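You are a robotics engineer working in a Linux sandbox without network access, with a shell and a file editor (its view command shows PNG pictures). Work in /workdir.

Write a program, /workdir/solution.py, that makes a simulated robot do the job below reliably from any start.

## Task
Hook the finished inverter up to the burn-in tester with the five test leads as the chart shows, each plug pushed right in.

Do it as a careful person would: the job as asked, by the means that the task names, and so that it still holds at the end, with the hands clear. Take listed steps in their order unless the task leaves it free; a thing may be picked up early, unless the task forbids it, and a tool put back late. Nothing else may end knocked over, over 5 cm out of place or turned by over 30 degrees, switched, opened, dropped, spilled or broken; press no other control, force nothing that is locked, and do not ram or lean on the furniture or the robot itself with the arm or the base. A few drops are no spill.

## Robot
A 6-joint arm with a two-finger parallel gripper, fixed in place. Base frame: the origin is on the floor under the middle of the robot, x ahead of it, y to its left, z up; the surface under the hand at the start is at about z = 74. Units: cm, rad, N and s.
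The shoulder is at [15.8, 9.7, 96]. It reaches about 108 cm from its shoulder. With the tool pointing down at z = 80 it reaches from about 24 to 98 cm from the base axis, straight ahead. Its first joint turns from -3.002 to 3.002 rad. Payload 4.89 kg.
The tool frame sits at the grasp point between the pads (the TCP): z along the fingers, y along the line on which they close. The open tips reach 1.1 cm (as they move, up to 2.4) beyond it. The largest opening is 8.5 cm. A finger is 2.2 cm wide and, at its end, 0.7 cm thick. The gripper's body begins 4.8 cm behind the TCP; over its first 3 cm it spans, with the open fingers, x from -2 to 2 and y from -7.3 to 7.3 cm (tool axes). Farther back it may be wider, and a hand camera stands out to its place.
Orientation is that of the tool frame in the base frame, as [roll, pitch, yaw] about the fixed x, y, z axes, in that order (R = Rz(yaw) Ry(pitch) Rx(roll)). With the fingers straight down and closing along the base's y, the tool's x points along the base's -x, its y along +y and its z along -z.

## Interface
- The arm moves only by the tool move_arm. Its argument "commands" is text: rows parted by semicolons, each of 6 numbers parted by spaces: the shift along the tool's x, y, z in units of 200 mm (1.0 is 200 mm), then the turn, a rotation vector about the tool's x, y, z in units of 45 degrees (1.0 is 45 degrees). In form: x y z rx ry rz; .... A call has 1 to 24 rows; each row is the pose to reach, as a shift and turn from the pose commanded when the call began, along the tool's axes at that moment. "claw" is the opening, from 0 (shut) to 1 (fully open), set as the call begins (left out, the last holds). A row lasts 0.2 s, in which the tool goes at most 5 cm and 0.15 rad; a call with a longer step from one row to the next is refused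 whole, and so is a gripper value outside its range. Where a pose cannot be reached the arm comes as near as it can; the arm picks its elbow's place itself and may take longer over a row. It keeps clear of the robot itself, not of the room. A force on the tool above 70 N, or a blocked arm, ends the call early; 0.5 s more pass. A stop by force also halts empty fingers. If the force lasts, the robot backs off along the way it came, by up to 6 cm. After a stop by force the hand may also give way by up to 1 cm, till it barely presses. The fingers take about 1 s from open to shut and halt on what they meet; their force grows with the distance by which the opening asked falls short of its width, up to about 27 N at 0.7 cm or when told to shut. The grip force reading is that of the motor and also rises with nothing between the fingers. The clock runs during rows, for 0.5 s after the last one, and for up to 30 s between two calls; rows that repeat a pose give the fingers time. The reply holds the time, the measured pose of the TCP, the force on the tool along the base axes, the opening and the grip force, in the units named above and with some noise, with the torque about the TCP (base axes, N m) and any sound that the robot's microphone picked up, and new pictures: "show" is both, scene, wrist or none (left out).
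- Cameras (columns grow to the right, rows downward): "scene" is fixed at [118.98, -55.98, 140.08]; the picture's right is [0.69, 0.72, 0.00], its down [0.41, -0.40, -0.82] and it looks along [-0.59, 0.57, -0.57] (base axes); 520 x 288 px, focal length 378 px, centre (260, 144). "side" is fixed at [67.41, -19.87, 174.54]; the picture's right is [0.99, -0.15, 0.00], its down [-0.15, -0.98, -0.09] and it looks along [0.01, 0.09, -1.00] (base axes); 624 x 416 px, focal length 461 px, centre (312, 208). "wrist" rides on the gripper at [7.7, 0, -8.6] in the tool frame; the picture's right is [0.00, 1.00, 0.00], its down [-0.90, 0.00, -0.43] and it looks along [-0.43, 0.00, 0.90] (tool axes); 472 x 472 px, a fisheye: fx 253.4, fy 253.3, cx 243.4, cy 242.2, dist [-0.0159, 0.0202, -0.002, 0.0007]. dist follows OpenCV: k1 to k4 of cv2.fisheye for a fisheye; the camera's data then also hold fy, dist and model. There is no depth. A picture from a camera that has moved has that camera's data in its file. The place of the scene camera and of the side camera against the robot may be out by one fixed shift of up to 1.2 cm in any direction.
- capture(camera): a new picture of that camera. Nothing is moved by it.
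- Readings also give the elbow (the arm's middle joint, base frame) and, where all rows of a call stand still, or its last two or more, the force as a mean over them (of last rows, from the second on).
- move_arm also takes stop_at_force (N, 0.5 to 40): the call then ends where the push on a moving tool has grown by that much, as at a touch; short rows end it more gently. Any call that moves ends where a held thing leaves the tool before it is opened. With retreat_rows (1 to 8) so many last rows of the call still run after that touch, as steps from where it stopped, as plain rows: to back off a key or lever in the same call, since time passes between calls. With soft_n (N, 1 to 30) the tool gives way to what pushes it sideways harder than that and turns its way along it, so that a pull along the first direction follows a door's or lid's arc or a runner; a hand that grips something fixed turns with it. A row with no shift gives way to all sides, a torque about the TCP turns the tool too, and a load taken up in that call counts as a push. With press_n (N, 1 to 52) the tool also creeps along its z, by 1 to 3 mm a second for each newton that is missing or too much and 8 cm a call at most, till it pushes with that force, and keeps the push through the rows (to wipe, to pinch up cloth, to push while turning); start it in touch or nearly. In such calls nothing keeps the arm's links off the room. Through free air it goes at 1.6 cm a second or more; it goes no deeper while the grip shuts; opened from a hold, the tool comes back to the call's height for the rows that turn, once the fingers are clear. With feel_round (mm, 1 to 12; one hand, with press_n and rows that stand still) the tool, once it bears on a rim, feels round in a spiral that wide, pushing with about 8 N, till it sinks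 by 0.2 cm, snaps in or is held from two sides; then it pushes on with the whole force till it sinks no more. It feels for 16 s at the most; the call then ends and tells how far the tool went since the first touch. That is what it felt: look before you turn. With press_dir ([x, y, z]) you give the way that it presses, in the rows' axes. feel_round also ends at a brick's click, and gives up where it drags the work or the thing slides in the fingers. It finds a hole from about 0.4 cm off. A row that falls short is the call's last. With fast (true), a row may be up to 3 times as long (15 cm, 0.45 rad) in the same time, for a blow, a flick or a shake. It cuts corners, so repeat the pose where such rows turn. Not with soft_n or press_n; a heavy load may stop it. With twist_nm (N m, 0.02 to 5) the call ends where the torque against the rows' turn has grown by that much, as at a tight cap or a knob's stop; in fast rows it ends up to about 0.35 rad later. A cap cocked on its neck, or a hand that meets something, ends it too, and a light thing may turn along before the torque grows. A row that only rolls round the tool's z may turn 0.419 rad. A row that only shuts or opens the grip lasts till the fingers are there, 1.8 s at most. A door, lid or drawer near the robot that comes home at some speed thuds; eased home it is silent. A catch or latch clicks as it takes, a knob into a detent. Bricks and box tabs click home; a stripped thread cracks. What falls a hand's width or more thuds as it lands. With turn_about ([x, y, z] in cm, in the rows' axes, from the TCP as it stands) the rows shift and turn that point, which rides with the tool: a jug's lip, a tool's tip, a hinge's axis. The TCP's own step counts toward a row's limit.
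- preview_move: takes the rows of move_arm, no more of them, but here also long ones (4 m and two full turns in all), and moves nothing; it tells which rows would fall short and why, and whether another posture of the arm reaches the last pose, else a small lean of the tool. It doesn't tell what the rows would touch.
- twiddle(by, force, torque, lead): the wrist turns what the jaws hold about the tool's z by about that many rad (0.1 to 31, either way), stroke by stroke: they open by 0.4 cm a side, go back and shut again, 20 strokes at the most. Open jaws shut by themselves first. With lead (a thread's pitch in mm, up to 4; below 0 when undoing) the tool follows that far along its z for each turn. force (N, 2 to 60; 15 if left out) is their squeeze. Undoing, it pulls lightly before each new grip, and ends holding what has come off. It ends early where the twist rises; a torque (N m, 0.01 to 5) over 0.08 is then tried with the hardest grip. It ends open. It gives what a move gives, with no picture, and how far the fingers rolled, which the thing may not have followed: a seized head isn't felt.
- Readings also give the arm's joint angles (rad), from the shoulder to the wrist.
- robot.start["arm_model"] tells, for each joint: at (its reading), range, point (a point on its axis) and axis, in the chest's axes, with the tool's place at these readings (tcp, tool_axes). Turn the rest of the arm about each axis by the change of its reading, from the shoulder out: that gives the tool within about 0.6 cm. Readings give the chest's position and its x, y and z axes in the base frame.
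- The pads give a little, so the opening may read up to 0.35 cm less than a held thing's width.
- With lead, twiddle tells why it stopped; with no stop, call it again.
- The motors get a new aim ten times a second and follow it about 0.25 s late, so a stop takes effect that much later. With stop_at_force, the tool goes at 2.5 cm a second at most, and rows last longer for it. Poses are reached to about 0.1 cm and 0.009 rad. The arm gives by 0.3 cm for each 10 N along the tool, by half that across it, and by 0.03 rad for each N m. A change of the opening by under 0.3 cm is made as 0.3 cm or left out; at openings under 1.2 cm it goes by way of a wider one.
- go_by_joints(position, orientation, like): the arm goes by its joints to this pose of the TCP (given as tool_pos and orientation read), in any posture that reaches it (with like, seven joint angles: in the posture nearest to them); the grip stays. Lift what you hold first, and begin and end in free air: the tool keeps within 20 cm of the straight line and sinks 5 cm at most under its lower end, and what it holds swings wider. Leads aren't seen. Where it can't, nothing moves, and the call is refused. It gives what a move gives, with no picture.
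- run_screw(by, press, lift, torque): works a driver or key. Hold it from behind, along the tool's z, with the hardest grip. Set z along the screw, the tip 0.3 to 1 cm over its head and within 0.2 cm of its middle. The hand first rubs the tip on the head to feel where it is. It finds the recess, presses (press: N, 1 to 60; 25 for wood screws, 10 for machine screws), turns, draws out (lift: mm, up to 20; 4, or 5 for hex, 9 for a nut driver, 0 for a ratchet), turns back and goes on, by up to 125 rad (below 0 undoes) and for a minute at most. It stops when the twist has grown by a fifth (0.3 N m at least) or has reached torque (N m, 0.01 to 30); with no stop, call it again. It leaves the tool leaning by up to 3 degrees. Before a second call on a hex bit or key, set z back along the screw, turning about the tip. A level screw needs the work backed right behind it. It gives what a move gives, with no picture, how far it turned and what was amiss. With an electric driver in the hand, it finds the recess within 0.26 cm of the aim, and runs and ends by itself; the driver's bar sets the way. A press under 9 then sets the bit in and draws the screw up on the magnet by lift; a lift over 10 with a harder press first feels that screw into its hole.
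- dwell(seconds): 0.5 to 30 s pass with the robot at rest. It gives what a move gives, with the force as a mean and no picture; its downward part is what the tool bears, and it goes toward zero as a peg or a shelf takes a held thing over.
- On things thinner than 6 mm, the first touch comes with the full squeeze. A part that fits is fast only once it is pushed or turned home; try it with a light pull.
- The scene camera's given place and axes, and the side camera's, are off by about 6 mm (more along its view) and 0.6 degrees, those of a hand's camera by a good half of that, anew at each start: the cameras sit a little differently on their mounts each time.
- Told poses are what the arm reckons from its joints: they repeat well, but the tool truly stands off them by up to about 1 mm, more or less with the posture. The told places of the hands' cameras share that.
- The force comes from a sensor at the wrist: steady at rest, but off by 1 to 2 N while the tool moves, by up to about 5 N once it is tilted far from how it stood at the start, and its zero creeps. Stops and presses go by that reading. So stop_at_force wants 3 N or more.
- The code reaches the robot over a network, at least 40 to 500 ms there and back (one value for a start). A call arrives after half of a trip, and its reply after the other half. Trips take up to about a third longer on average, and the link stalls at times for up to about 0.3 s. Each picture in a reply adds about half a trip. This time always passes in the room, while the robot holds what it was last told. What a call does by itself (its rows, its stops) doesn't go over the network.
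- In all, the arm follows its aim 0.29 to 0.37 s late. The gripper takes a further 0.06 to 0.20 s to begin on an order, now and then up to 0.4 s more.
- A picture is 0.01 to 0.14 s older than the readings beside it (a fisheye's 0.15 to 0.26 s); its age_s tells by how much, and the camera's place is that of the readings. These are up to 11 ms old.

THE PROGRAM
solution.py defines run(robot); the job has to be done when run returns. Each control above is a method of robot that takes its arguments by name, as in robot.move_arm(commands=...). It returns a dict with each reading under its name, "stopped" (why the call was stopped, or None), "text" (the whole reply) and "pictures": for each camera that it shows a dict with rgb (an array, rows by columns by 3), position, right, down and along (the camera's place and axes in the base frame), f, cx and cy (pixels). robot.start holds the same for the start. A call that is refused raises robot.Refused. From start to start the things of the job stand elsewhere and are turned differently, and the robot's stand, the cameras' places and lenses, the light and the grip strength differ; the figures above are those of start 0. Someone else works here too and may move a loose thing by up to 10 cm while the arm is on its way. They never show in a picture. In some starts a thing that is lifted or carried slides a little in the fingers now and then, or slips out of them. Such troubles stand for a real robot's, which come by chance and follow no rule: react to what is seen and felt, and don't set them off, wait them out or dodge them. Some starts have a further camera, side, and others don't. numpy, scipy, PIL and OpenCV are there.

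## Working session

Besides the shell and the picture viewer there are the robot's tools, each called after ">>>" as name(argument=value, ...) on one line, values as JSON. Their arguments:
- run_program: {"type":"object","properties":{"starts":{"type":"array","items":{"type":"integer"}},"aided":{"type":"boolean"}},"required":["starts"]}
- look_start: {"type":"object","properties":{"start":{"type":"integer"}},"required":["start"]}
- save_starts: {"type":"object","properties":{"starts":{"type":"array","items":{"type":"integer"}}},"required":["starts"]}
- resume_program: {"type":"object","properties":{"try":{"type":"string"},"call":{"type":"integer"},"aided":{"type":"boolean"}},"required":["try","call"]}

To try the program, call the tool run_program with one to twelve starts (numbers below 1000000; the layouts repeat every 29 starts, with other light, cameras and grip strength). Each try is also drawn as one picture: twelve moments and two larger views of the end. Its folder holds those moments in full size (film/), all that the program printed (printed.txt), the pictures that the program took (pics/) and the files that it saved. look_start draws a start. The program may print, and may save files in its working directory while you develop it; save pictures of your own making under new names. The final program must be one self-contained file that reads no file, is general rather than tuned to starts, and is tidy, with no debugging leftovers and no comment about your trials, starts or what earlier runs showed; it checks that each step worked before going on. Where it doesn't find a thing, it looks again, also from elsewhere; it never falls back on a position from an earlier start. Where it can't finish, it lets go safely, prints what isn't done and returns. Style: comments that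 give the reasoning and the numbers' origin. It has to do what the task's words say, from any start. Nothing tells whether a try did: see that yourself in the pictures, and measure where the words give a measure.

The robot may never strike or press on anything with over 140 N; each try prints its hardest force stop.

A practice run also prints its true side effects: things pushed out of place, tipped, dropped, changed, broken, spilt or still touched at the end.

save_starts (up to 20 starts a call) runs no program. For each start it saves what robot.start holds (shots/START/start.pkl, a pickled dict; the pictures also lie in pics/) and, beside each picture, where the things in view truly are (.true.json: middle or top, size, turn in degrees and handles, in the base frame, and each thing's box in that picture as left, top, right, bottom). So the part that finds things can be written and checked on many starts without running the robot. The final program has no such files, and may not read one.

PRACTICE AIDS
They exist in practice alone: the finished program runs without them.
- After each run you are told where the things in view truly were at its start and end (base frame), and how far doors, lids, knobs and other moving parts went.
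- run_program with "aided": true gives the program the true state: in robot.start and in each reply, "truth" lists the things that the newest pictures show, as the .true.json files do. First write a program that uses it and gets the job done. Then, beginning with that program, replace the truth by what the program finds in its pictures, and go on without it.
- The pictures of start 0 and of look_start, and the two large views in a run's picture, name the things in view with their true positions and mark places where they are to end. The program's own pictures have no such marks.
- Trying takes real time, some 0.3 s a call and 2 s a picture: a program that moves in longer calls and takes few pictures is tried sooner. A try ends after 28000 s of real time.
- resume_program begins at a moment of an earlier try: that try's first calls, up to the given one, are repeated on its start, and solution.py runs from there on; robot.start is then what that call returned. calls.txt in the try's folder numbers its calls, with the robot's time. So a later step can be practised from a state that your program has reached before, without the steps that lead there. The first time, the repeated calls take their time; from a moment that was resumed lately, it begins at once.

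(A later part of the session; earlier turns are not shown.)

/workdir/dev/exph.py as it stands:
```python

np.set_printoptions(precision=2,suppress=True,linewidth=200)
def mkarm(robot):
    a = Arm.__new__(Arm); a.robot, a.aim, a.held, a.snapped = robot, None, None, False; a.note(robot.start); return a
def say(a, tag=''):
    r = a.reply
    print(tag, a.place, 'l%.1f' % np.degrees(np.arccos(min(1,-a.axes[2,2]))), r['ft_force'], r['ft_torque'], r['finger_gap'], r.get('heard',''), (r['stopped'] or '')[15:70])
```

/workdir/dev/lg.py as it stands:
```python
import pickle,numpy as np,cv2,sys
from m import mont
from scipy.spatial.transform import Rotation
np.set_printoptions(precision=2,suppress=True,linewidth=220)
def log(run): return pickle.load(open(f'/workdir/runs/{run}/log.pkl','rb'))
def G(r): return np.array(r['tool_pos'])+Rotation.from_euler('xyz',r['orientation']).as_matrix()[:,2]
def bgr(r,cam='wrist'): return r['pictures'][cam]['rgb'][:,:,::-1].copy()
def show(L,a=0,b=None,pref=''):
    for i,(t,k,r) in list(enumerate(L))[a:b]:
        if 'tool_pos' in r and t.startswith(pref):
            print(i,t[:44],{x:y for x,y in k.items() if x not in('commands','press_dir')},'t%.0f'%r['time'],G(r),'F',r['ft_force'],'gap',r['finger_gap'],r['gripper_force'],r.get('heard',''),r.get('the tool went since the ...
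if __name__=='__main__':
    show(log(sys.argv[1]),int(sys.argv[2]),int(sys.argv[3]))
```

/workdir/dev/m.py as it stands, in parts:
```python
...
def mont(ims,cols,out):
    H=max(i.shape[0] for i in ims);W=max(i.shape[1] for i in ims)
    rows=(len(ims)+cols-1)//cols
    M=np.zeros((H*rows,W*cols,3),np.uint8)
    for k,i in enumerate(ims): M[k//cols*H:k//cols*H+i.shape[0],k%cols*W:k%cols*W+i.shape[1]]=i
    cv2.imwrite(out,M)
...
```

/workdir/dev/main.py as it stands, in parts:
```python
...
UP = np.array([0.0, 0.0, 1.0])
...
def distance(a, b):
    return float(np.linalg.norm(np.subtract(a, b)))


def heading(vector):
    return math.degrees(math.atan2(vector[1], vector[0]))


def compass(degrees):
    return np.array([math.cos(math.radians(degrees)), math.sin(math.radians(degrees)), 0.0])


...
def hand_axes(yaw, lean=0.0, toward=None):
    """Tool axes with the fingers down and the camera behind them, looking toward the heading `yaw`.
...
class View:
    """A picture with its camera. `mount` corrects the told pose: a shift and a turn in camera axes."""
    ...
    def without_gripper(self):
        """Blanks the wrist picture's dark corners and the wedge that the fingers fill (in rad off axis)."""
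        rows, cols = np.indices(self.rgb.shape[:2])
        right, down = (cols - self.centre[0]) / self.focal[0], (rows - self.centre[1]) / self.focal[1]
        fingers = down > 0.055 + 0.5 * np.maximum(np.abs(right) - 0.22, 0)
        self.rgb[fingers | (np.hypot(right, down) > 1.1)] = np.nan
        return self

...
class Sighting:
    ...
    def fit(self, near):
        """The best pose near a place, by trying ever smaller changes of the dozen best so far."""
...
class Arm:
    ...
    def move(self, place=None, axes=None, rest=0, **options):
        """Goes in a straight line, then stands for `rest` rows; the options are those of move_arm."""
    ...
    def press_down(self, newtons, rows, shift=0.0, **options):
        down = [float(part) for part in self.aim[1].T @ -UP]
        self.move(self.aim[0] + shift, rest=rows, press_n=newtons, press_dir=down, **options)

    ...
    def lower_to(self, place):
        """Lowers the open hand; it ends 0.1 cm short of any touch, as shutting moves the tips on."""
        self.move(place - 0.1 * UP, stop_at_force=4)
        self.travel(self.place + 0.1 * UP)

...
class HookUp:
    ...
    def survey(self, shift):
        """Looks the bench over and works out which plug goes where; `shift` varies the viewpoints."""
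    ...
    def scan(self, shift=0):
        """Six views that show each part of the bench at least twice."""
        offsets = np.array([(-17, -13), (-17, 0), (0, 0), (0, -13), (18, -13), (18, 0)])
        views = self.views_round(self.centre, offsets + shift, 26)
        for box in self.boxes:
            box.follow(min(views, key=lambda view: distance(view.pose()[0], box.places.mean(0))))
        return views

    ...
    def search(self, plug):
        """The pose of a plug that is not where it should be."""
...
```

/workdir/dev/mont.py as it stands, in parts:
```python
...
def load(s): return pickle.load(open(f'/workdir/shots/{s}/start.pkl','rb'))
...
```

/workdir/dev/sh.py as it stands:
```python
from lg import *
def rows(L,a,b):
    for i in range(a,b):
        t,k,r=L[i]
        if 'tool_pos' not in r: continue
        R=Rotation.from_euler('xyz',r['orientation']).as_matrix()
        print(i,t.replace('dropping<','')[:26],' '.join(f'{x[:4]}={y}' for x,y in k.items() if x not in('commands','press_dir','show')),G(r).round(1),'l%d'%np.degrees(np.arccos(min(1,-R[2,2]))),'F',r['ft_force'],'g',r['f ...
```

```bash
cd /workdir/dev; cp main.py ../solution.py; mkdir -p keep411; cp ../runs/037_start411/pics/*wrist* keep411/; cat keep411/001_wrist.json 2>/dev/null | head -c 600; ls keep411 | grep png | head -4; cat m.py; python - <<'E'
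import json,glob,numpy as np
out=[]
for p in sorted(glob.glob('keep411/*.json')):
    d=json.load(open(p)); out.append('%s(%.0f,%.0f,%.0f)'%(p[8:11],*d['position']))
print(' '.join(out))
E
```

```text
000_wrist.png
003_wrist.png
005_wrist.png
006_wrist.png
import sys,cv2,numpy as np,glob,os
def mont(ims,cols,out):
    H=max(i.shape[0] for i in ims);W=max(i.shape[1] for i in ims)
    rows=(len(ims)+cols-1)//cols
    M=np.zeros((H*rows,W*cols,3),np.uint8)
    for k,i in enumerate(ims): M[k//cols*H:k//cols*H+i.shape[0],k%cols*W:k%cols*W+i.shape[1]]=i
    cv2.imwrite(out,M)
if __name__=='__main__':
    out=sys.argv[1]; cols=int(sys.argv[2]); sc=float(sys.argv[3]); crop=eval(sys.argv[4])
    ims=[]
    for f in sys.argv[5:]:
        im=cv2.imread(f)
        if crop: im=im[crop[1]:crop[3],crop[0]:crop[2]]
        im=cv2.resize(im,None,fx=sc,fy=sc,interpolation=cv2.INTER_CUBIC if sc>=1 else cv2.INTER_AREA)
        cv2.putText(im,os.path.basename(f)[:-4],(3,14),0,0.45,(0,255,255),1); ims.append(im)
    mont(ims,cols,out)
000(28,32,109) 003(75,9,117) 005(76,11,117) 006(76,11,110) 007(79,7,100) 009(62,5,102) 010(61,2,103) 012(79,1,102) 013(81,1,103) 016(76,7,117) 019(48,1,97) 027(67,16,97) 037(86,1,94) 046(76,-1,94) 054(45,-2,97) 063(63,16,97) 073(89,-2,94) 081(81,-1,94) 090(48,-4,97) 098(59,16,97) 107(86,-4,94) 115(87,-1,94) 122(88,-7,94) 130(76,9,94) 136(76,9,94) 152(62,-2,105) 153(62,12,105) 154(71,11,105) 155(72,-2,105) 157(84,-1,103) 158(84,10,103) 160(49,2,97) 162(57,-4,97) 163(64,2,97) 164(57,10,97) 166(79,2,96) 167(87,-3,95) 168(96,2,95) 169(87,9,95) 172(71,6,97) 173(78,1,96) 174(85,5,95) 175(78,13,96) 177(71,12,97) 178(78,7,96) 179(86,12,95) 180(78,19,96) 196(61,-4,105) 197(61,10,105) 198(70,9,105) 199(70,-3,105) 200(82,-3,103) 201(82,8,103) 204(77,-9,96) 205(85,-14,95)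 206(94,-9,95) 207(84,-2,96) 209(47,1,97) 211(56,-4,97) 212(62,2,97) 213(56,10,97) 215(57,13,97) 216(64,7,97) 217(70,12,97) 218(63,20,97) 220(58,5,97) 221(65,-0,97) 222(72,4,97) 223(65,13,97) 236(45,-7,97) 244(54,16,97) 256(62,-3,105) 257(61,11,105) 258(71,10,105) 259(71,-3,105) 260(83,-2,103) 261(83,9,103) 264(53,10,97) 265(60,4,97) 266(66,9,97) 267(60,18,97) 269(47,2,97) 270(56,-4,97) 271(63,2,97) 272(56,10,97) 274(59,14,97) 275(66,8,97) 276(72,13,97) 277(65,21,97) 290(62,-2,105) 292(62,12,105) 293(71,11,105) 294(72,-2,105) 295(84,-1,103) 296(84,10,103) 298(77,11,96) 299(85,7,96) 300(94,11,95) 301(85,19,96) 303(77,-9,96) 305(85,-14,96) 306(93,-9,95) 307(84,-2,95) 309(78,2,96) 310(87,-3,95) 311(96,2,95) 312(87,9,96) 318(87,9,99) 323(87,9,99) 334(61,-4,105) 335(61,10,105) 336(70,9,105) 337(70,-4,105) 338(82,-3,103) 339(82,8,103) 342(77,11,96) 343(85,6,95) 344(94,11,96) 345(85,18,95) 351(87,9,99) 356(87,9,99) 370(62,-3,105) 371(61,11,105) 372(71,10,105) 373(71,-3,105) 374(83,-2,103) 375(83,9,103) 377(77,11,96) 378(85,6,95) 379(94,11,95) 380(85,18,95) 390(62,-2,105) 391(62,12,105) 392(71,10,105) 393(72,-2,105) 394(84,-1,103) 395(84,10,103) 397(76,15,96) 398(84,10,95) 399(93,14,95) 400(84,22,95) 407(87,9,99) 416(61,-4,105) 417(61,10,105) 418(70,9,105) 419(70,-3,105) 420(82,-3,103) 421(82,8,103) 424(78,11,96) 425(86,7,95) 426(95,11,95) 427(86,19,95) 433(87,9,99) 437(87,9,99) 451(86,-10,94) 458(71,9,94) 466(48,-10,97) 473(50,16,97) 480(62,-3,105) 481(61,11,105) 482(71,10,105) 483(71,-3,104) 484(83,-3,102) 485(83,9,103) 488(62,-2,105) 489(62,12,105) 490(71,11,105) 491(72,-2,105) 492(84,-1,103) 493(84,10,103) 495(58,14,97) 496(66,8,97) 497(72,12,97) 498(65,21,97) 507(61,-4,105) 508(61,10,105) 509(70,9,105) 510(70,-3,105) 511(82,-3,103) 512(82,8,103) 514(59,15,97) 515(66,9,97) 516(72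,14,97) 517(65,22,97) 532(62,-3,105) 533(61,11,105) 534(71,10,105) 535(71,-2,105) 536(83,-2,103) 537(83,9,103) 539(73,12,97) 540(80,7,96) 541(88,12,96) 542(80,19,96) 552(62,-2,105) 553(62,12,105) 554(71,11,104) 555(72,-2,105) 556(84,-1,103) 557(84,10,103) 559(73,12,97) 560(80,7,96) 561(88,12,95) 562(80,19,96) 598(61,-4,105) 599(61,10,105) 600(70,9,105) 601(70,-4,105) 602(82,-3,103) 603(82,8,103) 605(73,13,97) 606(81,8,96) 607(89,13,95) 608(80,20,95) 617(82,3,100) 627(62,-3,105) 628(61,11,105) 629(71,10,105) 630(71,-3,105) 631(83,-2,103) 632(83,9,103) 634(62,-3,105) 635(61,11,105) 636(71,10,105) 637(71,-2,105) 638(83,-2,103) 640(83,9,103)
```

```bash
cd /workdir/dev; python m.py ../view/a.png 4 0.85 "(20,0,460,290)" keep411/{154,158,198,201,258,261,293,296,336,339,375,421}_wrist.png
```

```text
(no output)
```

View /workdir/view/a.png

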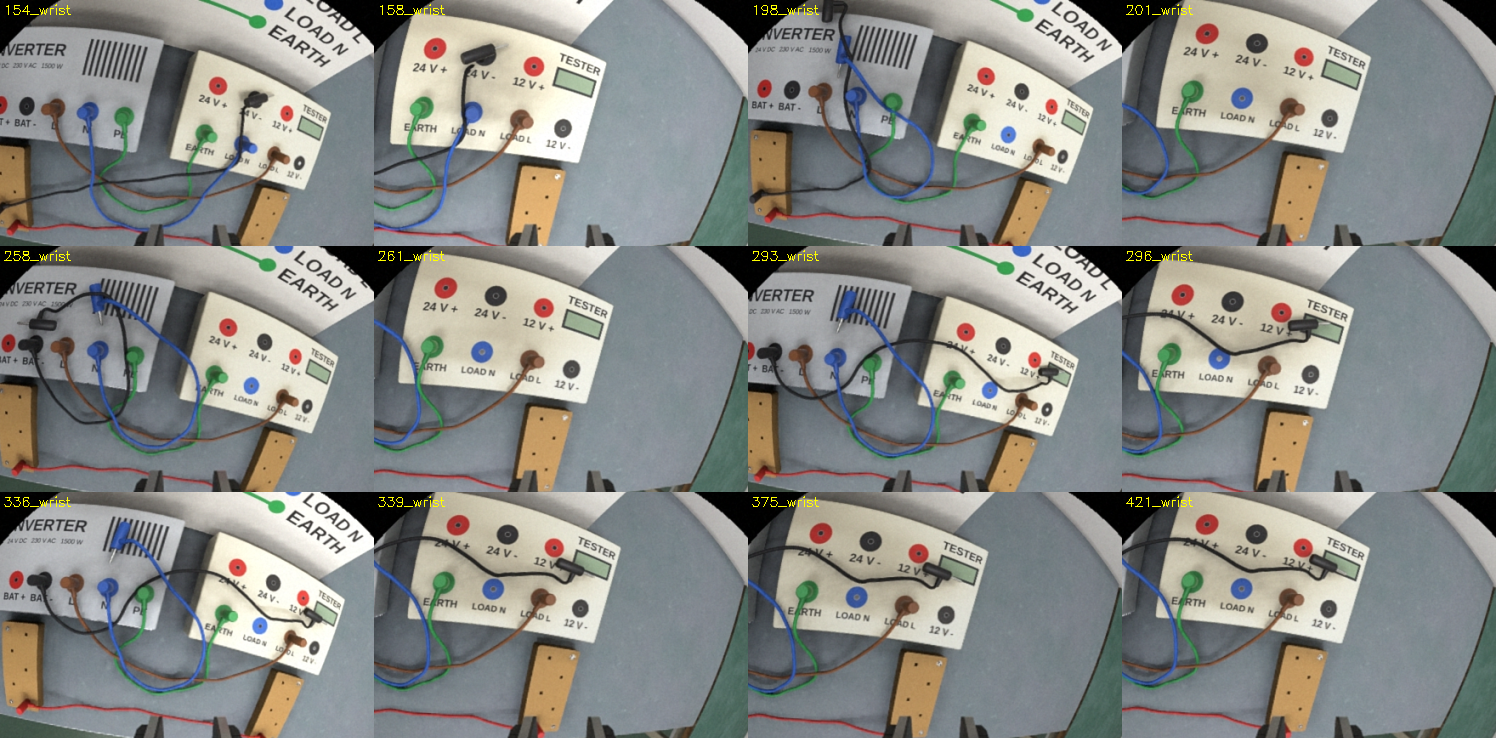

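```bash
cd /workdir/dev; python m.py ../view/a.png 4 0.85 "(20,0,460,330)" keep411/{172,174,177,179,318,323,351,407,433,437,424,426}_wrist.png; cat keep411/318_wrist.json; cat rep.py
```

```text
{"position": [87.02, 8.62, 98.93], "right": [0.9392, 0.3434, 0.0052], "down": [0.2701, -0.7294, -0.6285], "along": [-0.212, 0.5918, -0.7777], "f": 253.4, "cx": 243.4, "cy": 242.2, "fy": 253.3, "dist": [-0.0159, 0.0202, -0.002, 0.0007], "model": "fisheye", "age_s": 0.232}# replay the survey of a logged run offline
from main import *
from lg import log,bgr,mont
import main
def replay(run,first=0):
    L=log(run)
    pics=[r for t,k,r in L if 'survey' in t and 'wrist' in r.get('pictures',{}) and k][first:]
    class R:
        start=L[0][2]
        def capture(self,camera): return L[0][2]
    j=HookUp(R()); seq=iter(pics); j.seen=[]
    def look(*a,**k):
        j.seen.append(View(next(seq)['pictures']['wrist'],j.mount).without_gripper()); return j.seen[-1]
    j.look=look; j.arm.rise_to=lambda *a,**k: None
    return j,L
```

View /workdir/view/a.png

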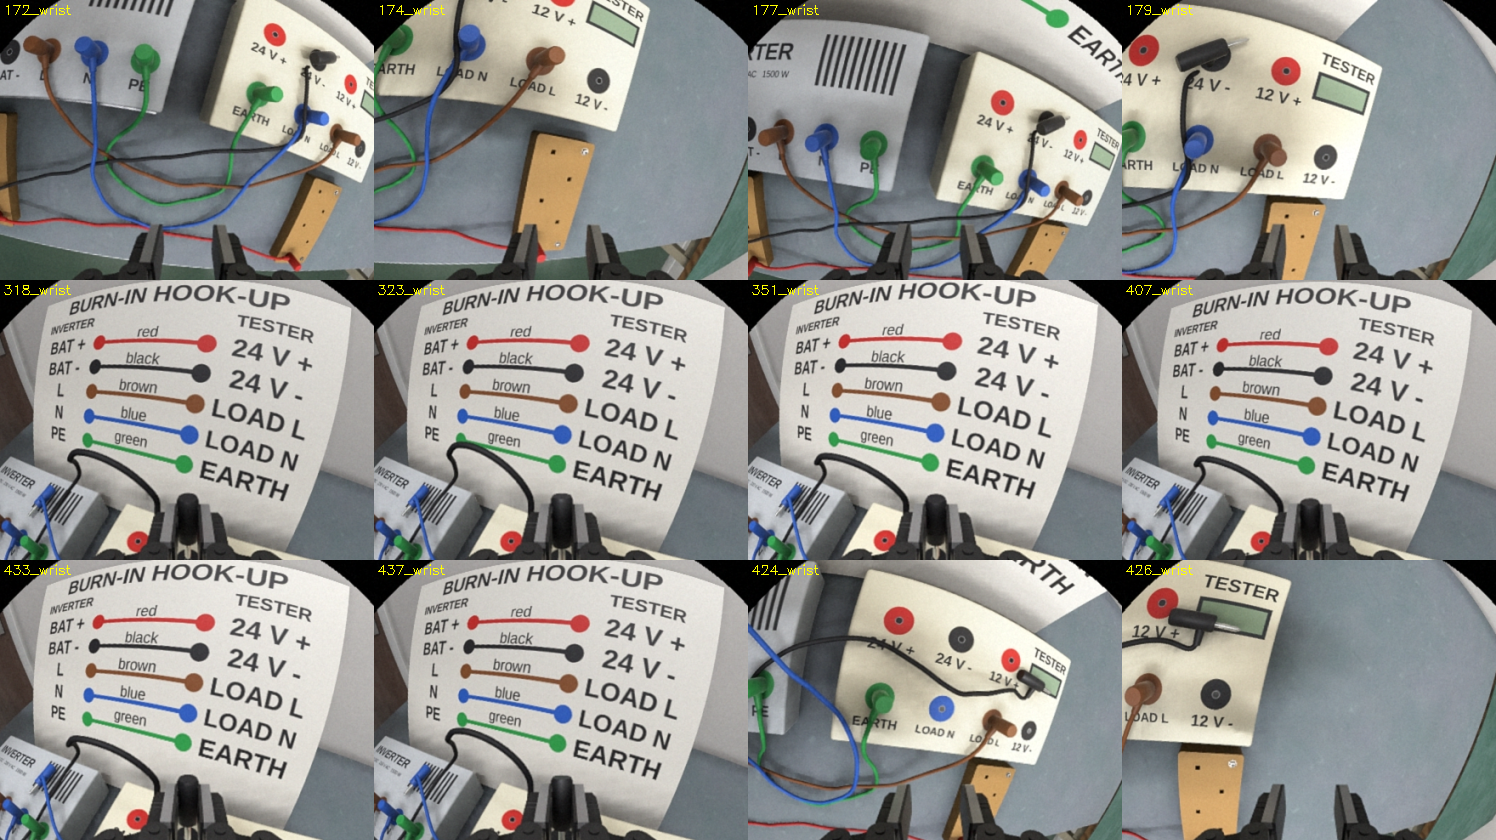

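```bash
cd /workdir/dev; cat > p411.py <<'E'
import json,glob,cv2,numpy as np
from main import *
import main
np.set_printoptions(precision=2,suppress=True,linewidth=200)
def pic(p):
    d=json.load(open(p)); d['rgb']=cv2.imread(p[:-4]+'png')[:,:,::-1].copy(); return d
def job(folder='keep411',scene='../runs/037_start411/pics/000_scene.json'):
    P={int(p.split('/')[-1][:3]):p for p in sorted(glob.glob(folder+'/*wrist.json'))}
    st=dict(orientation=[3.14,0,3.14],tool_pos=[0,0,0],finger_gap=0,stopped=None,pictures=dict(wrist=pic(P[0]),scene=pic(scene)))
    class R:
        start=st
        def capture(self,camera): return st
    j=HookUp(R()); j.at=0
    def look(*a,**k):
        j.at=min(n for n in P if n>j.at); return View(pic(P[j.at]),j.mount).without_gripper()
    j.look=look; j.arm.rise_to=lambda *a,**k: None
    j.survey(np.zeros(3)); return j
def ps(p): return '%s tilt %d pin %d cable %d sc %.2f'%(p.middle,np.degrees(np.arccos(-p.axis[2])),heading(p.axis),heading(p.cable),p.score)
if __name__=='__main__':
    j=job(); print(j.centre,j.at,j.mount)
    for c in('green','blue','brown'):
        for p in j.leads[c]: p.home=True;p.tries=1
    b=j.leads['black'][1]; b.tries=2; print(b.socket)
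    cu=j.close_up
    def close(plug,place):
        s=cu(plug,place); print('  close',j.at,place,ps(s.fit(place))); return s
    j.close_up=close
    for a in (151,289,333,369,389,415):
        j.at=a; print(a,ps(j.search(b)),b.socket)
E
cp ../runs/037_start411/pics/000_scene.* keep411/; python p411.py
```

```text
[75.97 10.35 79.15] 16 [0.2  0.09 0.03 0.01 0.   0.  ]
[84.88 15.02 79.15]
  close 164 [53.97  3.56 76.58] [53.09  3.48 76.49] tilt 75 pin -177 cable 127 sc 0.06
  close 169 [94.68  3.6  76.74] [94.42  3.69 76.74] tilt 96 pin 179 cable -109 sc 0.05
  close 175 [84.06  7.75 80.18] [84.01  7.62 80.16] tilt 100 pin -96 cable -9 sc 0.22
  close 180 [84.06 14.81 80.63] [84.03 14.95 80.28] tilt 97 pin 27 cable -107 sc 0.10
151 [84.01  7.62 80.16] tilt 90 pin -96 cable -9 sc 0.22 [84.8  15.06 79.15]
  close 301 [92.88 14.27 79.9 ] [92.67 14.31 79.97] tilt 87 pin 22 cable -69 sc 0.30
  close 307 [92.1  -8.08 75.73] [91.82 -7.54 76.29] tilt 96 pin -94 cable -165 sc 0.08
  close 312 [94.41  3.63 76.87] [94.95  3.63 76.64] tilt 82 pin -2 cable 24 sc 0.06
  close 335 [54.21  3.6  76.66] [52.17  3.49 76.25] tilt 74 pin 179 cable -169 sc 0.22
289 [92.67 14.31 79.97] tilt 90 pin 22 cable -69 sc 0.30 [84.83 15.11 79.15]
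  close 345 [92.82 13.47 79.44] [92.37 13.27 79.99] tilt 88 pin -4 cable -95 sc 0.53
333 [92.37 13.27 79.99] tilt 90 pin -4 cable -95 sc 0.53 [84.83 15.18 79.15]
  close 380 [92.97 13.62 79.58] [92.7  13.53 79.94] tilt 83 pin -1 cable -95 sc 0.49
369 [92.7  13.53 79.94] tilt 90 pin -1 cable -95 sc 0.49 [84.81 15.06 79.15]
  close 400 [91.27 17.6  79.59] [91.1  17.53 80.02] tilt 84 pin 13 cable -78 sc 0.56
389 [91.1  17.53 80.02] tilt 90 pin 13 cable -78 sc 0.56 [84.82 15.02 79.15]
  close 427 [93.18 14.06 79.46] [92.81 13.95 79.82] tilt 88 pin -5 cable -96 sc 0.54
415 [92.81 13.95 79.82] tilt 90 pin -5 cable -96 sc 0.54 [84.81 15.1  79.15]
```

```bash
cd /workdir/dev; cat > t21.py <<'E'
from p411 import *
T=np.array([[47.9,3.6],[52.1,3.6],[56.3,3.6],[60.5,3.6],[64.7,3.6],[74.5,3.6],[79.85,3.6],[85.2,3.6],[90.55,3.6],[74.5,9.8],[79.85,9.8],[85.2,9.8]])
def errs(j):
    P=np.concatenate([b.places for b in j.boxes]); sh=np.round((P[:,:2].mean(0)-T.mean(0))/5)*5
    E=np.array([min((p[:2]-t-sh for p in P),key=np.linalg.norm) for t in T])
    return 'I %s Tf %s Tb %s'%(E[:5].mean(0),E[5:9].mean(0),E[9:].mean(0))
for f in sorted(glob.glob('../runs/037*/pics')):
    j=job(f,f+'/000_scene.json'); a=errs(j)
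    ns=sorted(int(p.split('/')[-1][:3]) for p in glob.glob(f+'/*wrist.json'))
    j.at=ns[-7]; j.scan(); print(f[-8:-5],'%.2f'%j.centre[2],a,'|',errs(j))
E
python t21.py
```

```text
400 79.19 I [-0.14  0.06] Tf [-0.08  0.03] Tb [-0.06  0.05] | I [-0.25  0.06] Tf [-0.14  0.12] Tb [-0.13  0.14]
401 79.10 I [-0.05  0.03] Tf [-0.01  0.05] Tb [-0.01  0.06] | I [-0.02  0.04] Tf [-0.04  0.03] Tb [-0.04  0.04]
402 79.24 I [-0.06  0.05] Tf [-0.04  0.06] Tb [-0.04  0.07] | I [-0.01  0.08] Tf [-0.09  0.08] Tb [-0.08  0.09]
403 79.15 I [ 0.04 -0.03] Tf [ 0.04 -0.02] Tb [ 0.04 -0.02] | I [ 0.07 -0.02] Tf [ 0.05 -0.07] Tb [ 0.05 -0.07]
404 79.42 I [-0.08  0.05] Tf [-0.11  0.03] Tb [-0.09  0.03] | I [-0.01  0.06] Tf [-0.16  0.04] Tb [-0.14  0.04]
405 79.22 I [-0.07  0.03] Tf [-0.07  0.  ] Tb [-0.05  0.02] | I [-0.06  0.02] Tf [-0.08 -0.05] Tb [-0.07 -0.03]
406 79.55 I [-0.12  0.  ] Tf [-0.26 -0.  ] Tb [-0.22 -0.04] | I [-0.1   0.06] Tf [-0.26  0.06] Tb [-0.23  0.02]
407 79.22 I [ 0.03 -0.02] Tf [-0.   -0.04] Tb [ 0.01 -0.05] | I [0.02 0.01] Tf [-0.02 -0.02] Tb [-0.   -0.02]
408 79.20 I [0.02 0.02] Tf [ 0.02 -0.02] Tb [ 0.04 -0.01] | I [0.07 0.03] Tf [0.01 0.06] Tb [0.03 0.07]
409 79.14 I [0.03 0.  ] Tf [ 0.04 -0.04] Tb [ 0.05 -0.03] | I [0.07 0.  ] Tf [-0.05 -0.1 ] Tb [-0.04 -0.08]
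410 79.18 I [-0.04  0.08] Tf [-0.03  0.04] Tb [-0.01  0.06] | I [0.02 0.07] Tf [-0.07  0.04] Tb [-0.05  0.06]
411 79.15 I [-0.01  0.2 ] Tf [0.08 0.19] Tb [0.07 0.22] | I [0.03 0.19] Tf [0.01 0.23] Tb [0.01 0.27]
```

```bash
cd /workdir/dev; cat > t22.py <<'E'
from sh import *
import glob,os,sys
for p in sorted(glob.glob('/workdir/runs/%s*/log.pkl'%sys.argv[1])):
    run=os.path.basename(os.path.dirname(p)); L=log(run)
    for i,(t,k,r) in enumerate(L):
        if 'look<hover' in t and r.get('truth'):
            T=r['truth']; T=T['things'] if isinstance(T,dict) else T
            R=Rotation.from_euler('xyz',r['orientation']).as_matrix()
            c=[x for x in T if x['name']==t.split()[0]+' plug' and np.linalg.norm(np.array(x['centre'])-G(r))<5]
            if not c: continue
            d=np.array(c[0]['centre'])-G(r); h=-R[:,0]*[1,1,0]; h/=np.linalg.norm(h)
            a,b=G(L[i+1][2]),G(L[i+2][2])
            if (c[0].get('tilt') or 0)>2 or d[2]<-1.6 or a[2]>83.05:
                print(run[-3:],i,t[:7],'tilt',c[0].get('tilt'),'ahead %.2f side %.2f z %.2f'%(d@h,d@R[:,1],d[2]),'touch %.2f > %.2f moved %.2f'%(a[2],b[2],(b-a)@h),bool(L[i+2][2]['stopped']))
E
python t22.py 038
```

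```text
319 64 blue T  tilt 8 ahead 0.15 side 0.04 z -2.09 touch 83.73 > 83.21 moved -0.34 False
319 68 blue T  tilt 31 ahead 0.56 side 0.03 z -1.87 touch 83.21 > 82.89 moved 0.17 False
319 95 blue T  tilt 0 ahead -1.20 side 0.02 z -2.26 touch 83.97 > 83.16 moved 0.03 True
319 150 black T tilt 0 ahead 0.01 side 0.12 z -1.52 touch 83.26 > 81.60 moved -0.26 True
321 119 black I tilt 3 ahead -0.01 side -0.02 z -1.39 touch 82.48 > 81.73 moved -0.08 True
400 117 black I tilt 3 ahead 0.15 side 0.01 z -1.32 touch 82.49 > 82.03 moved -0.08 True
411 21 green I tilt 4 ahead 0.07 side -0.03 z -1.34 touch 83.07 > 82.24 moved 0.20 True
411 45 green I tilt 4 ahead 0.10 side -0.14 z -1.37 touch 83.01 > 82.15 moved 0.20 True
411 63 green T tilt 0 ahead -0.11 side 0.04 z -1.69 touch 82.80 > 81.59 moved -0.00 True
```

```bash
cd /workdir; python - <<'E'
t=[float(l.split()[1]) for l in open('runs/037_start411/calls.txt')]
print(' '.join('%d:%.1f'%(i+1,t[i]-t[i-1]) for i in range(262,330)))
E
```

```text
263:1.1 264:1.3 265:2.5 266:1.6 267:1.6 268:3.5 269:3.6 270:0.9 271:1.5 272:1.1 273:4.2 274:3.1 275:17.3 276:1.1 277:1.2 278:2.9 279:17.6 280:1.2 281:1.6 282:3.5 283:3.7 284:1.3 285:1.3 286:1.8 287:2.7 288:1.6 289:1.5 290:1.6 291:1.8 292:1.6 293:7.5 294:1.5 295:1.6 296:1.6 297:1.6 298:3.0 299:3.6 300:0.9 301:1.5 302:1.2 303:3.7 304:3.1 305:17.3 306:1.1 307:1.2 308:2.9 309:17.5 310:1.3 311:1.6 312:1.5 313:1.4 314:2.1 315:1.4 316:3.7 317:1.3 318:1.2 319:0.9 320:2.7 321:1.7 322:1.7 323:1.6 324:1.8 325:1.6 326:9.1 327:1.6 328:1.6 329:1.6 330:1.6
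```

```bash
cd /workdir/dev; cat >> exph.py <<'E'
def truth(a, colour):
    r = a.robot.capture(camera='wrist'); T = r.get('truth') or []; T = T['things'] if isinstance(T, dict) else T
    for t in T:
        if t['name'] == colour + ' plug' and distance(t['centre'], a.place) < 6: print('  truth', t['centre'], 'tilt', t.get('tilt'))
E
cat > exp.py <<'E'
def run(robot):
    a = mkarm(robot); say(a,'start'); truth(a,'black'); print(a.axes[:,2])
    p0 = a.place.copy()
    a.move(p0 - 6.5*UP, stop_at_force=5); say(a,'touch'); truth(a,'black')
    a.press_down(14, 9, feel_round=4); say(a,'feel'); truth(a,'black'); print(a.reply['text'][-300:])
E
cat main.py exph.py exp.py > ../solution.py
```

```text
(no output)
```

>>> resume_program(try="037_start411", call=303, aided=true)

```text
start 411: the program ran to its end; ended at 686 s after 5 calls; force stops 0; side effects: bt black tester plug is still touched; bt black lead is still touched; picture: runs/039_start411/film.png
truly, at the start (base frame, cm): red test lead middle [74.0, -9.7, 75.1]; red plug middle [53.5, -9.8, 76.9], turned 0.0 degrees; red plug middle [94.5, -9.8, 76.9], turned 180.0 degrees; black test lead middle [74.0, -6.9, 75.0]; black plug middle [50.9, -7.1, 76.9], turned 0.0 degrees; black plug middle [97.1, -7.1, 76.9], turned 180.0 degrees; brown test lead middle [74.0, -4.3, 75.1]; brown plug middle [53.5, -4.4, 76.9], turned 0.0 degrees; brown plug middle [94.5, -4.4, 76.9], turned 180.0 degrees; blue test lead middle [74.0, -1.5, 75.0]; blue plug middle [50.9, -1.7, 76.9], turned 0.0 degrees; blue plug middle [97.1, -1.7, 76.9], turned -180.0 degrees; green test lead middle [74.0, 1.1, 75.1]; green plug middle [53.5, 1.0, 76.9], turned 0.0 degrees; green plug middle [94.5, 1.0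, 76.9], turned 180.0 degrees; door lever middle [13.9, 42.2, 102.1], turned to -0.0 degrees (shut 0.0, open 40.0)
truly, at the end (base frame, cm): red test lead middle [74.0, -9.7, 75.1]; red plug middle [53.5, -9.8, 76.9], turned 0.0 degrees; red plug middle [94.5, -9.8, 76.9], turned 180.0 degrees; black test lead middle [71.1, 10.9, 81.8]; black plug middle [57.1, 8.6, 79.9], turned -62.0 degrees; black plug middle [85.2, 13.5, 81.2], turned -179.0 degrees; brown test lead middle [75.7, 0.9, 76.9]; brown plug middle [61.3, 8.6, 79.9], turned -69.0 degrees; brown plug middle [90.2, 8.6, 79.9], turned -113.0 degrees; blue test lead middle [72.4, 3.6, 78.7]; blue plug middle [65.5, 8.6, 79.9], turned -74.0 degrees; blue plug middle [65.4, 13.8, 79.8], turned -6.0 degrees; green test lead middle [74.3, -0.1, 76.4]; green plug middle [69.7, 8.6, 79.9], turned -76.0 degrees; green plug middle [79.5, 8.6, 79.9], turned -105.0 degrees; burn-in tester middle [87.5, 11.6, 76.6], turned 0.0 degrees
truly, parts that move: door lever turns from 0 (shut) to 40 (open) degrees: -0 at the start, -0 to -0 on the way, -0 at the end; light switch rocker turns from -7 (shut) to 7 (open) degrees: 7 at the start, 7 to 7 on the way, 7 at the end
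start [85.4  13.82 87.87] l63.7 [0.6, 2.2, 0.6] [-0.27, 0.04, 0.16] 1.27  
  truth [85.1, 14.3, 86.3] tilt 25
[-0.3   0.85 -0.44]
touch [85.33 13.9  83.03] l63.6 [0.6, 2.1, 2.2] [-0.29, -0.03, 0.1] 1.27  2: the force on the tool changed by as much as was aske
  truth [85.1, 14.3, 81.5] tilt 25
feel [85.27 13.48 82.38] l63.3 [4.4, -0.4, 7.9] [-0.38, -0.07, 0.22] 1.27  
  truth [85.2, 13.5, 81.2] tilt 39
, 1.293, 0.0, 0.447, 0.902, 0.733, 0.583]
elbow: [45.81, -9.1, 107.7]
joints allow a turn about the tool's z of: [2.443, -3.491]
the tool went since the first touch: [-0.07, -0.39, -0.63]
chest position: [-0.02, 0.0, 96.0]
chest axes: [[1.0, 0.0, 0.0001], [0.0, 1.0, 0.0001], [-0.0001, -0.0001, 1.0]]
```

```bash
cd /workdir/dev; cp main.py ../solution.py
```

```text
(no output)
```

```bash
cd /workdir/dev; cat > exp.py <<'E'
def run(robot):
    a = mkarm(robot); say(a,'start'); truth(a,'black'); print(a.axes[:,2])
    a.move(claw=0); say(a,'shut'); truth(a,'black')
    p0=a.place.copy(); R0=a.axes.copy()
    a.move(p0+2*UP); say(a,'lift'); truth(a,'black')
    a.move(p0+6.5*UP); say(a,'lift'); truth(a,'black')
    p0=a.place.copy(); p1=np.array([85.4,13.82,87.87]); R1=hand_axes(-70,-63.7)
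    for f in (0.33,0.66,1):
        a.move(p0+f*(p1-p0), R0@Rotation.from_rotvec(f*Rotation.from_matrix(R0.T@R1).as_rotvec()).as_matrix()); say(a,'turn'); truth(a,'black')
        ax=a.axes@R0.T@compass(-4); print('   expected tilt',np.degrees(np.arccos(-ax[2])))
E
cat main.py exph.py exp.py > ../solution.py
```

```text
(no output)
```

>>> resume_program(try="037_start411", call=300, aided=true)

```text
start 411: the program ran to its end; ended at 669 s after 13 calls; force stops 0; side effects: bt black tester plug is still touched; picture: runs/040_start411/film.png
truly, at the start (base frame, cm): red test lead middle [74.0, -9.7, 75.1]; red plug middle [53.5, -9.8, 76.9], turned 0.0 degrees; red plug middle [94.5, -9.8, 76.9], turned 180.0 degrees; black test lead middle [74.0, -6.9, 75.0]; black plug middle [50.9, -7.1, 76.9], turned 0.0 degrees; black plug middle [97.1, -7.1, 76.9], turned 180.0 degrees; brown test lead middle [74.0, -4.3, 75.1]; brown plug middle [53.5, -4.4, 76.9], turned 0.0 degrees; brown plug middle [94.5, -4.4, 76.9], turned 180.0 degrees; blue test lead middle [74.0, -1.5, 75.0]; blue plug middle [50.9, -1.7, 76.9], turned 0.0 degrees; blue plug middle [97.1, -1.7, 76.9], turned -180.0 degrees; green test lead middle [74.0, 1.1, 75.1]; green plug middle [53.5, 1.0, 76.9], turned 0.0 degrees; green plug middle [94.5, 1.0, 76.9], turned 180.0 degrees; door lever middle [13.9, 42.2, 102.1], turned to -0.0 degrees (shut 0.0, open 40.0)
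truly, at the end (base frame, cm): red test lead middle [74.0, -9.7, 75.1]; red plug middle [53.5, -9.8, 76.9], turned 0.0 degrees; red plug middle [94.5, -9.8, 76.9], turned 180.0 degrees; black test lead middle [71.2, 10.6, 83.7]; black plug middle [57.1, 8.6, 79.9], turned -62.0 degrees; black plug middle [85.2, 14.3, 86.4], turned 178.0 degrees; brown test lead middle [75.7, 0.9, 76.9]; brown plug middle [61.3, 8.6, 79.9], turned -69.0 degrees; brown plug middle [90.2, 8.6, 79.9], turned -113.0 degrees; blue test lead middle [72.4, 3.6, 78.7]; blue plug middle [65.5, 8.6, 79.9], turned -73.0 degrees; blue plug middle [65.4, 13.8, 79.8], turned -6.0 degrees; green test lead middle [74.3, -0.1, 76.4]; green plug middle [69.7, 8.6, 79.9], turned -76.0 degrees; green plug middle [79.5, 8.6, 79.9], turned -105.0 degrees; burn-in tester middle [87.5, 11.6, 76.6], turned 0.0 degrees
truly, parts that move: door lever turns from 0 (shut) to 40 (open) degrees: -0 at the start, -0 to -0 on the way, -0 at the end; light switch rocker turns from -7 (shut) to 7 (open) degrees: 7 at the start, 7 to 7 on the way, 7 at the end
start [91.45 13.31 81.35] l26.3 [-1.3, 0.5, 2.4] [-0.08, -0.1, -0.03] 3.04  
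  truth [92.6, 13.0, 81.0] tilt 122
[ 0.44 -0.04 -0.9 ]
shut [91.47 13.33 81.41] l26.6 [-0.9, -0.2, 3.0] [-0.05, -0.07, 0.02] 1.27  
  truth [92.9, 13.1, 80.7] tilt 114
lift [91.44 13.35 83.36] l26.5 [-1.2, 1.3, 1.4] [-0.13, -0.08, -0.06] 1.27  
  truth [92.9, 13.1, 82.7] tilt 114
lift [91.47 13.34 87.95] l26.1 [-1.2, 1.1, 1.5] [-0.1, -0.04, -0.04] 1.27  
  truth [92.9, 13.1, 87.3] tilt 113
turn [89.47 13.48 88.01] l13.1 [-0.1, 0.4, 0.6] [-0.07, -0.02, 0.02] 1.27  
  truth [90.5, 13.2, 86.7] tilt 85
   expected tilt 61.710058952927724
turn [87.53 13.68 87.93] l36.1 [-0.2, 0.6, 0.7] [-0.16, -0.05, 0.01] 1.27  
  truth [87.9, 13.6, 86.3] tilt 55
   expected tilt 31.93095570215132
turn [85.44 13.88 87.92] l63.9 [0.7, 1.8, 0.9] [-0.23, 0.05, 0.17] 1.27  
  truth [85.2, 14.3, 86.4] tilt 24
   expected tilt 0.5846065917352353
```

```bash
cd /workdir/dev; cp main.py ../solution.py
```

```text
(no output)
```

```bash
cd /workdir/dev; cat > exp.py <<'E'
def run(robot):
    a = mkarm(robot); say(a,'start'); truth(a,'black'); p0=a.place.copy()
    a.move(claw=0.21, rest=2); say(a,'narrow'); truth(a,'black')
    a.lower_to(p0-0.8*UP); say(a,'lower'); truth(a,'black')
    a.move(p0+3*UP); say(a,'up'); truth(a,'black')
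    for c in (0.25, 0.29):
        a.move(claw=c, rest=2)
        a.lower_to(p0-0.8*UP); say(a,'lower %.2f'%c); truth(a,'black')
        a.move(p0+3*UP); say(a,'up'); truth(a,'black')
E
cat main.py exph.py exp.py > ../solution.py
```

```text
(no output)
```

>>> resume_program(try="037_start411", call=300, aided=true)

```text
start 411: the program ran to its end; ended at 676 s after 20 calls; force stops 0; side effects: none; picture: runs/041_start411/film.png
truly, at the start (base frame, cm): red test lead middle [74.0, -9.7, 75.1]; red plug middle [53.5, -9.8, 76.9], turned 0.0 degrees; red plug middle [94.5, -9.8, 76.9], turned 180.0 degrees; black test lead middle [74.0, -6.9, 75.0]; black plug middle [50.9, -7.1, 76.9], turned 0.0 degrees; black plug middle [97.1, -7.1, 76.9], turned 180.0 degrees; brown test lead middle [74.0, -4.3, 75.1]; brown plug middle [53.5, -4.4, 76.9], turned 0.0 degrees; brown plug middle [94.5, -4.4, 76.9], turned 180.0 degrees; blue test lead middle [74.0, -1.5, 75.0]; blue plug middle [50.9, -1.7, 76.9], turned 0.0 degrees; blue plug middle [97.1, -1.7, 76.9], turned -180.0 degrees; green test lead middle [74.0, 1.1, 75.1]; green plug middle [53.5, 1.0, 76.9], turned 0.0 degrees; green plug middle [94.5, 1.0, 76.9], turned 180.0 degrees; door lever middle [13.9, 42.2, 102.1], turned to -0.0 degrees (shut 0.0, open 40.0)
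truly, at the end (base frame, cm): red test lead middle [74.0, -9.7, 75.1]; red plug middle [53.5, -9.8, 76.9], turned 0.0 degrees; red plug middle [94.5, -9.8, 76.9], turned 180.0 degrees; black test lead middle [74.5, 9.1, 80.0]; black plug middle [57.1, 8.6, 79.9], turned -62.0 degrees; black plug middle [93.0, 13.9, 79.8], turned -89.0 degrees; brown test lead middle [75.7, 0.9, 76.9]; brown plug middle [61.3, 8.6, 79.9], turned -69.0 degrees; brown plug middle [90.2, 8.6, 79.9], turned -113.0 degrees; blue test lead middle [72.4, 3.6, 78.6]; blue plug middle [65.5, 8.6, 79.9], turned -74.0 degrees; blue plug middle [65.4, 13.8, 79.8], turned -6.0 degrees; green test lead middle [74.3, -0.1, 76.4]; green plug middle [69.7, 8.6, 79.9], turned -76.0 degrees; green plug middle [79.5, 8.6, 79.9], turned -105.0 degrees; burn-in tester middle [87.5, 11.6, 76.6], turned 0.0 degrees
truly, parts that move: door lever turns from 0 (shut) to 40 (open) degrees: -0 at the start, -0 to -0 on the way, -0 at the end
start [91.45 13.31 81.35] l26.3 [-1.3, 0.5, 2.4] [-0.08, -0.1, -0.03] 3.04  
  truth [92.6, 13.0, 81.0] tilt 122
narrow [91.45 13.33 81.42] l26.6 [-0.6, -0.2, 3.2] [-0.02, -0.05, 0.03] 1.85  
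  truth [93.1, 13.2, 80.8] tilt 118
lower [91.43 13.31 81.41] l26.5 [-1.3, 0.2, 2.6] [-0.06, -0.13, 0.0] 1.85  
  truth [92.9, 13.1, 81.0] tilt 122
up [91.46 13.41 84.29] l26.5 [-1.7, 0.7, 1.5] [-0.06, -0.13, -0.03] 1.85  
  truth [93.2, 13.6, 79.8] tilt 90
lower 0.25 [91.44 13.37 81.42] l26.5 [-0.2, -0.2, 3.2] [0.02, 0.06, 0.02] 2.13  
  truth [92.7, 13.5, 81.0] tilt 121
up [91.47 13.31 84.24] l26.5 [-1.0, 0.4, 1.2] [-0.01, -0.03, -0.01] 2.13  
  truth [93.1, 13.8, 79.8] tilt 90
lower 0.29 [91.49 13.34 81.25] l26.5 [-0.9, 0.7, 2.6] [-0.11, -0.04, -0.04] 2.44  
  truth [92.8, 13.6, 80.8] tilt 116
up [91.41 13.26 84.35] l26.5 [-1.7, 1.0, 1.1] [-0.1, -0.15, -0.03] 2.44  
  truth [93.0, 13.9, 79.8] tilt 90
```

```bash
cd /workdir/dev; cp main.py ../solution.py; python m.py ../view/a.png 4 2 "(150,150,340,330)" $(ls ../runs/041_start411/pics/*wrist.png | tail -8)
```

```text
(no output)
```

View /workdir/view/a.png

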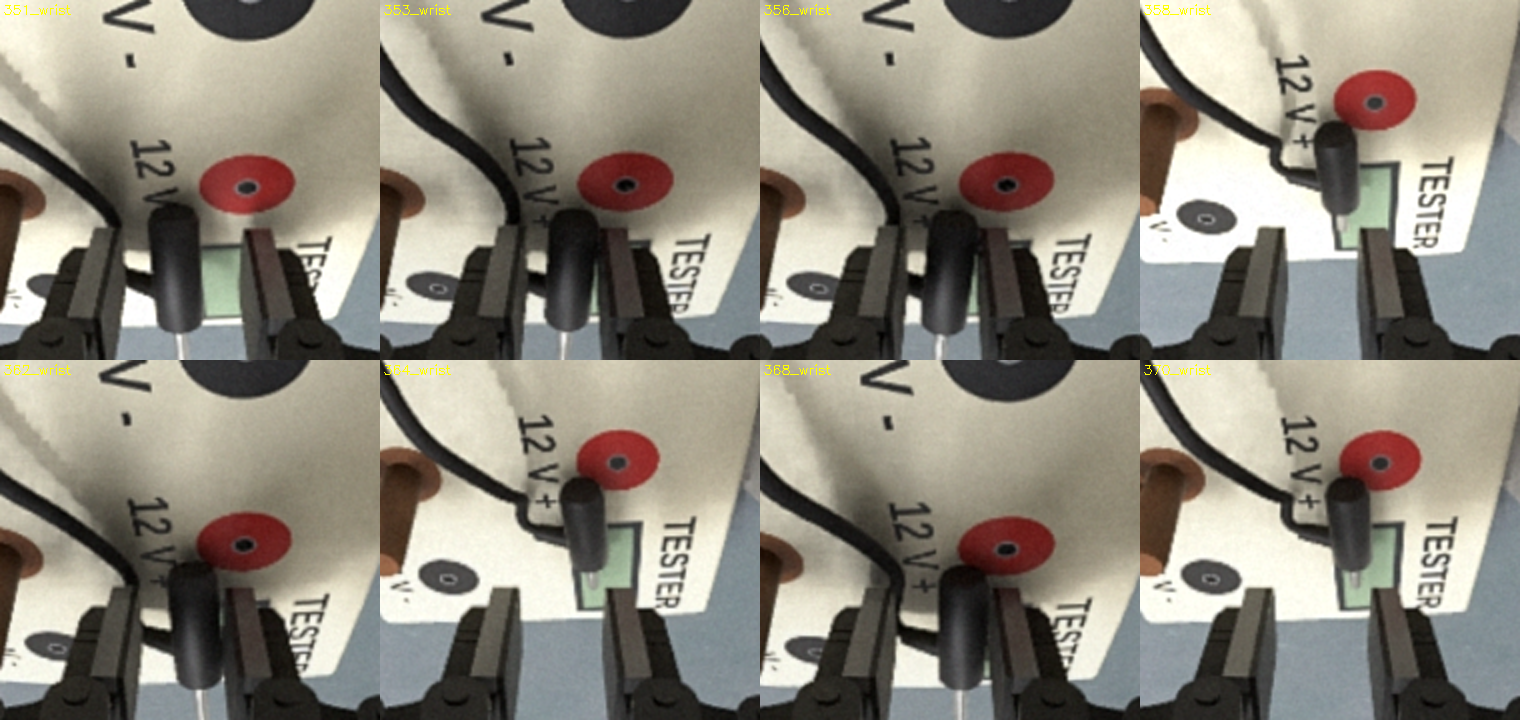

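```bash
cd /workdir/dev; ls -d ../runs/0[13]*/log.pkl | cut -d/ -f3 | tr '\n' ' '; python - <<'E'
from sh import *
L=log('038_start319'); ims=[]
for i,(t,k,r) in enumerate(L):
    if 'look<hover' in t:
        im=cv2.resize(bgr(r)[190:350,205:285],None,fx=2.6,fy=2.6,interpolation=cv2.INTER_CUBIC); cv2.putText(im,'%d %s'%(i,t[:7]),(3,14),0,0.5,(0,255,255),1); ims.append(im)
mont(ims,6,'../view/a.png')
E
```

```text
014_start217 019_start300 019_start301 019_start302 019_start304 019_start305 019_start306 019_start307 019_start309 019_start310 019_start311 032_start101 032_start211 032_start213 032_start214 032_start215 032_start220 032_start303 032_start308 032_start312 036_start314 036_start315 036_start317 036_start318 036_start320 036_start322 038_start319 038_start321 038_start400 038_start411 
```

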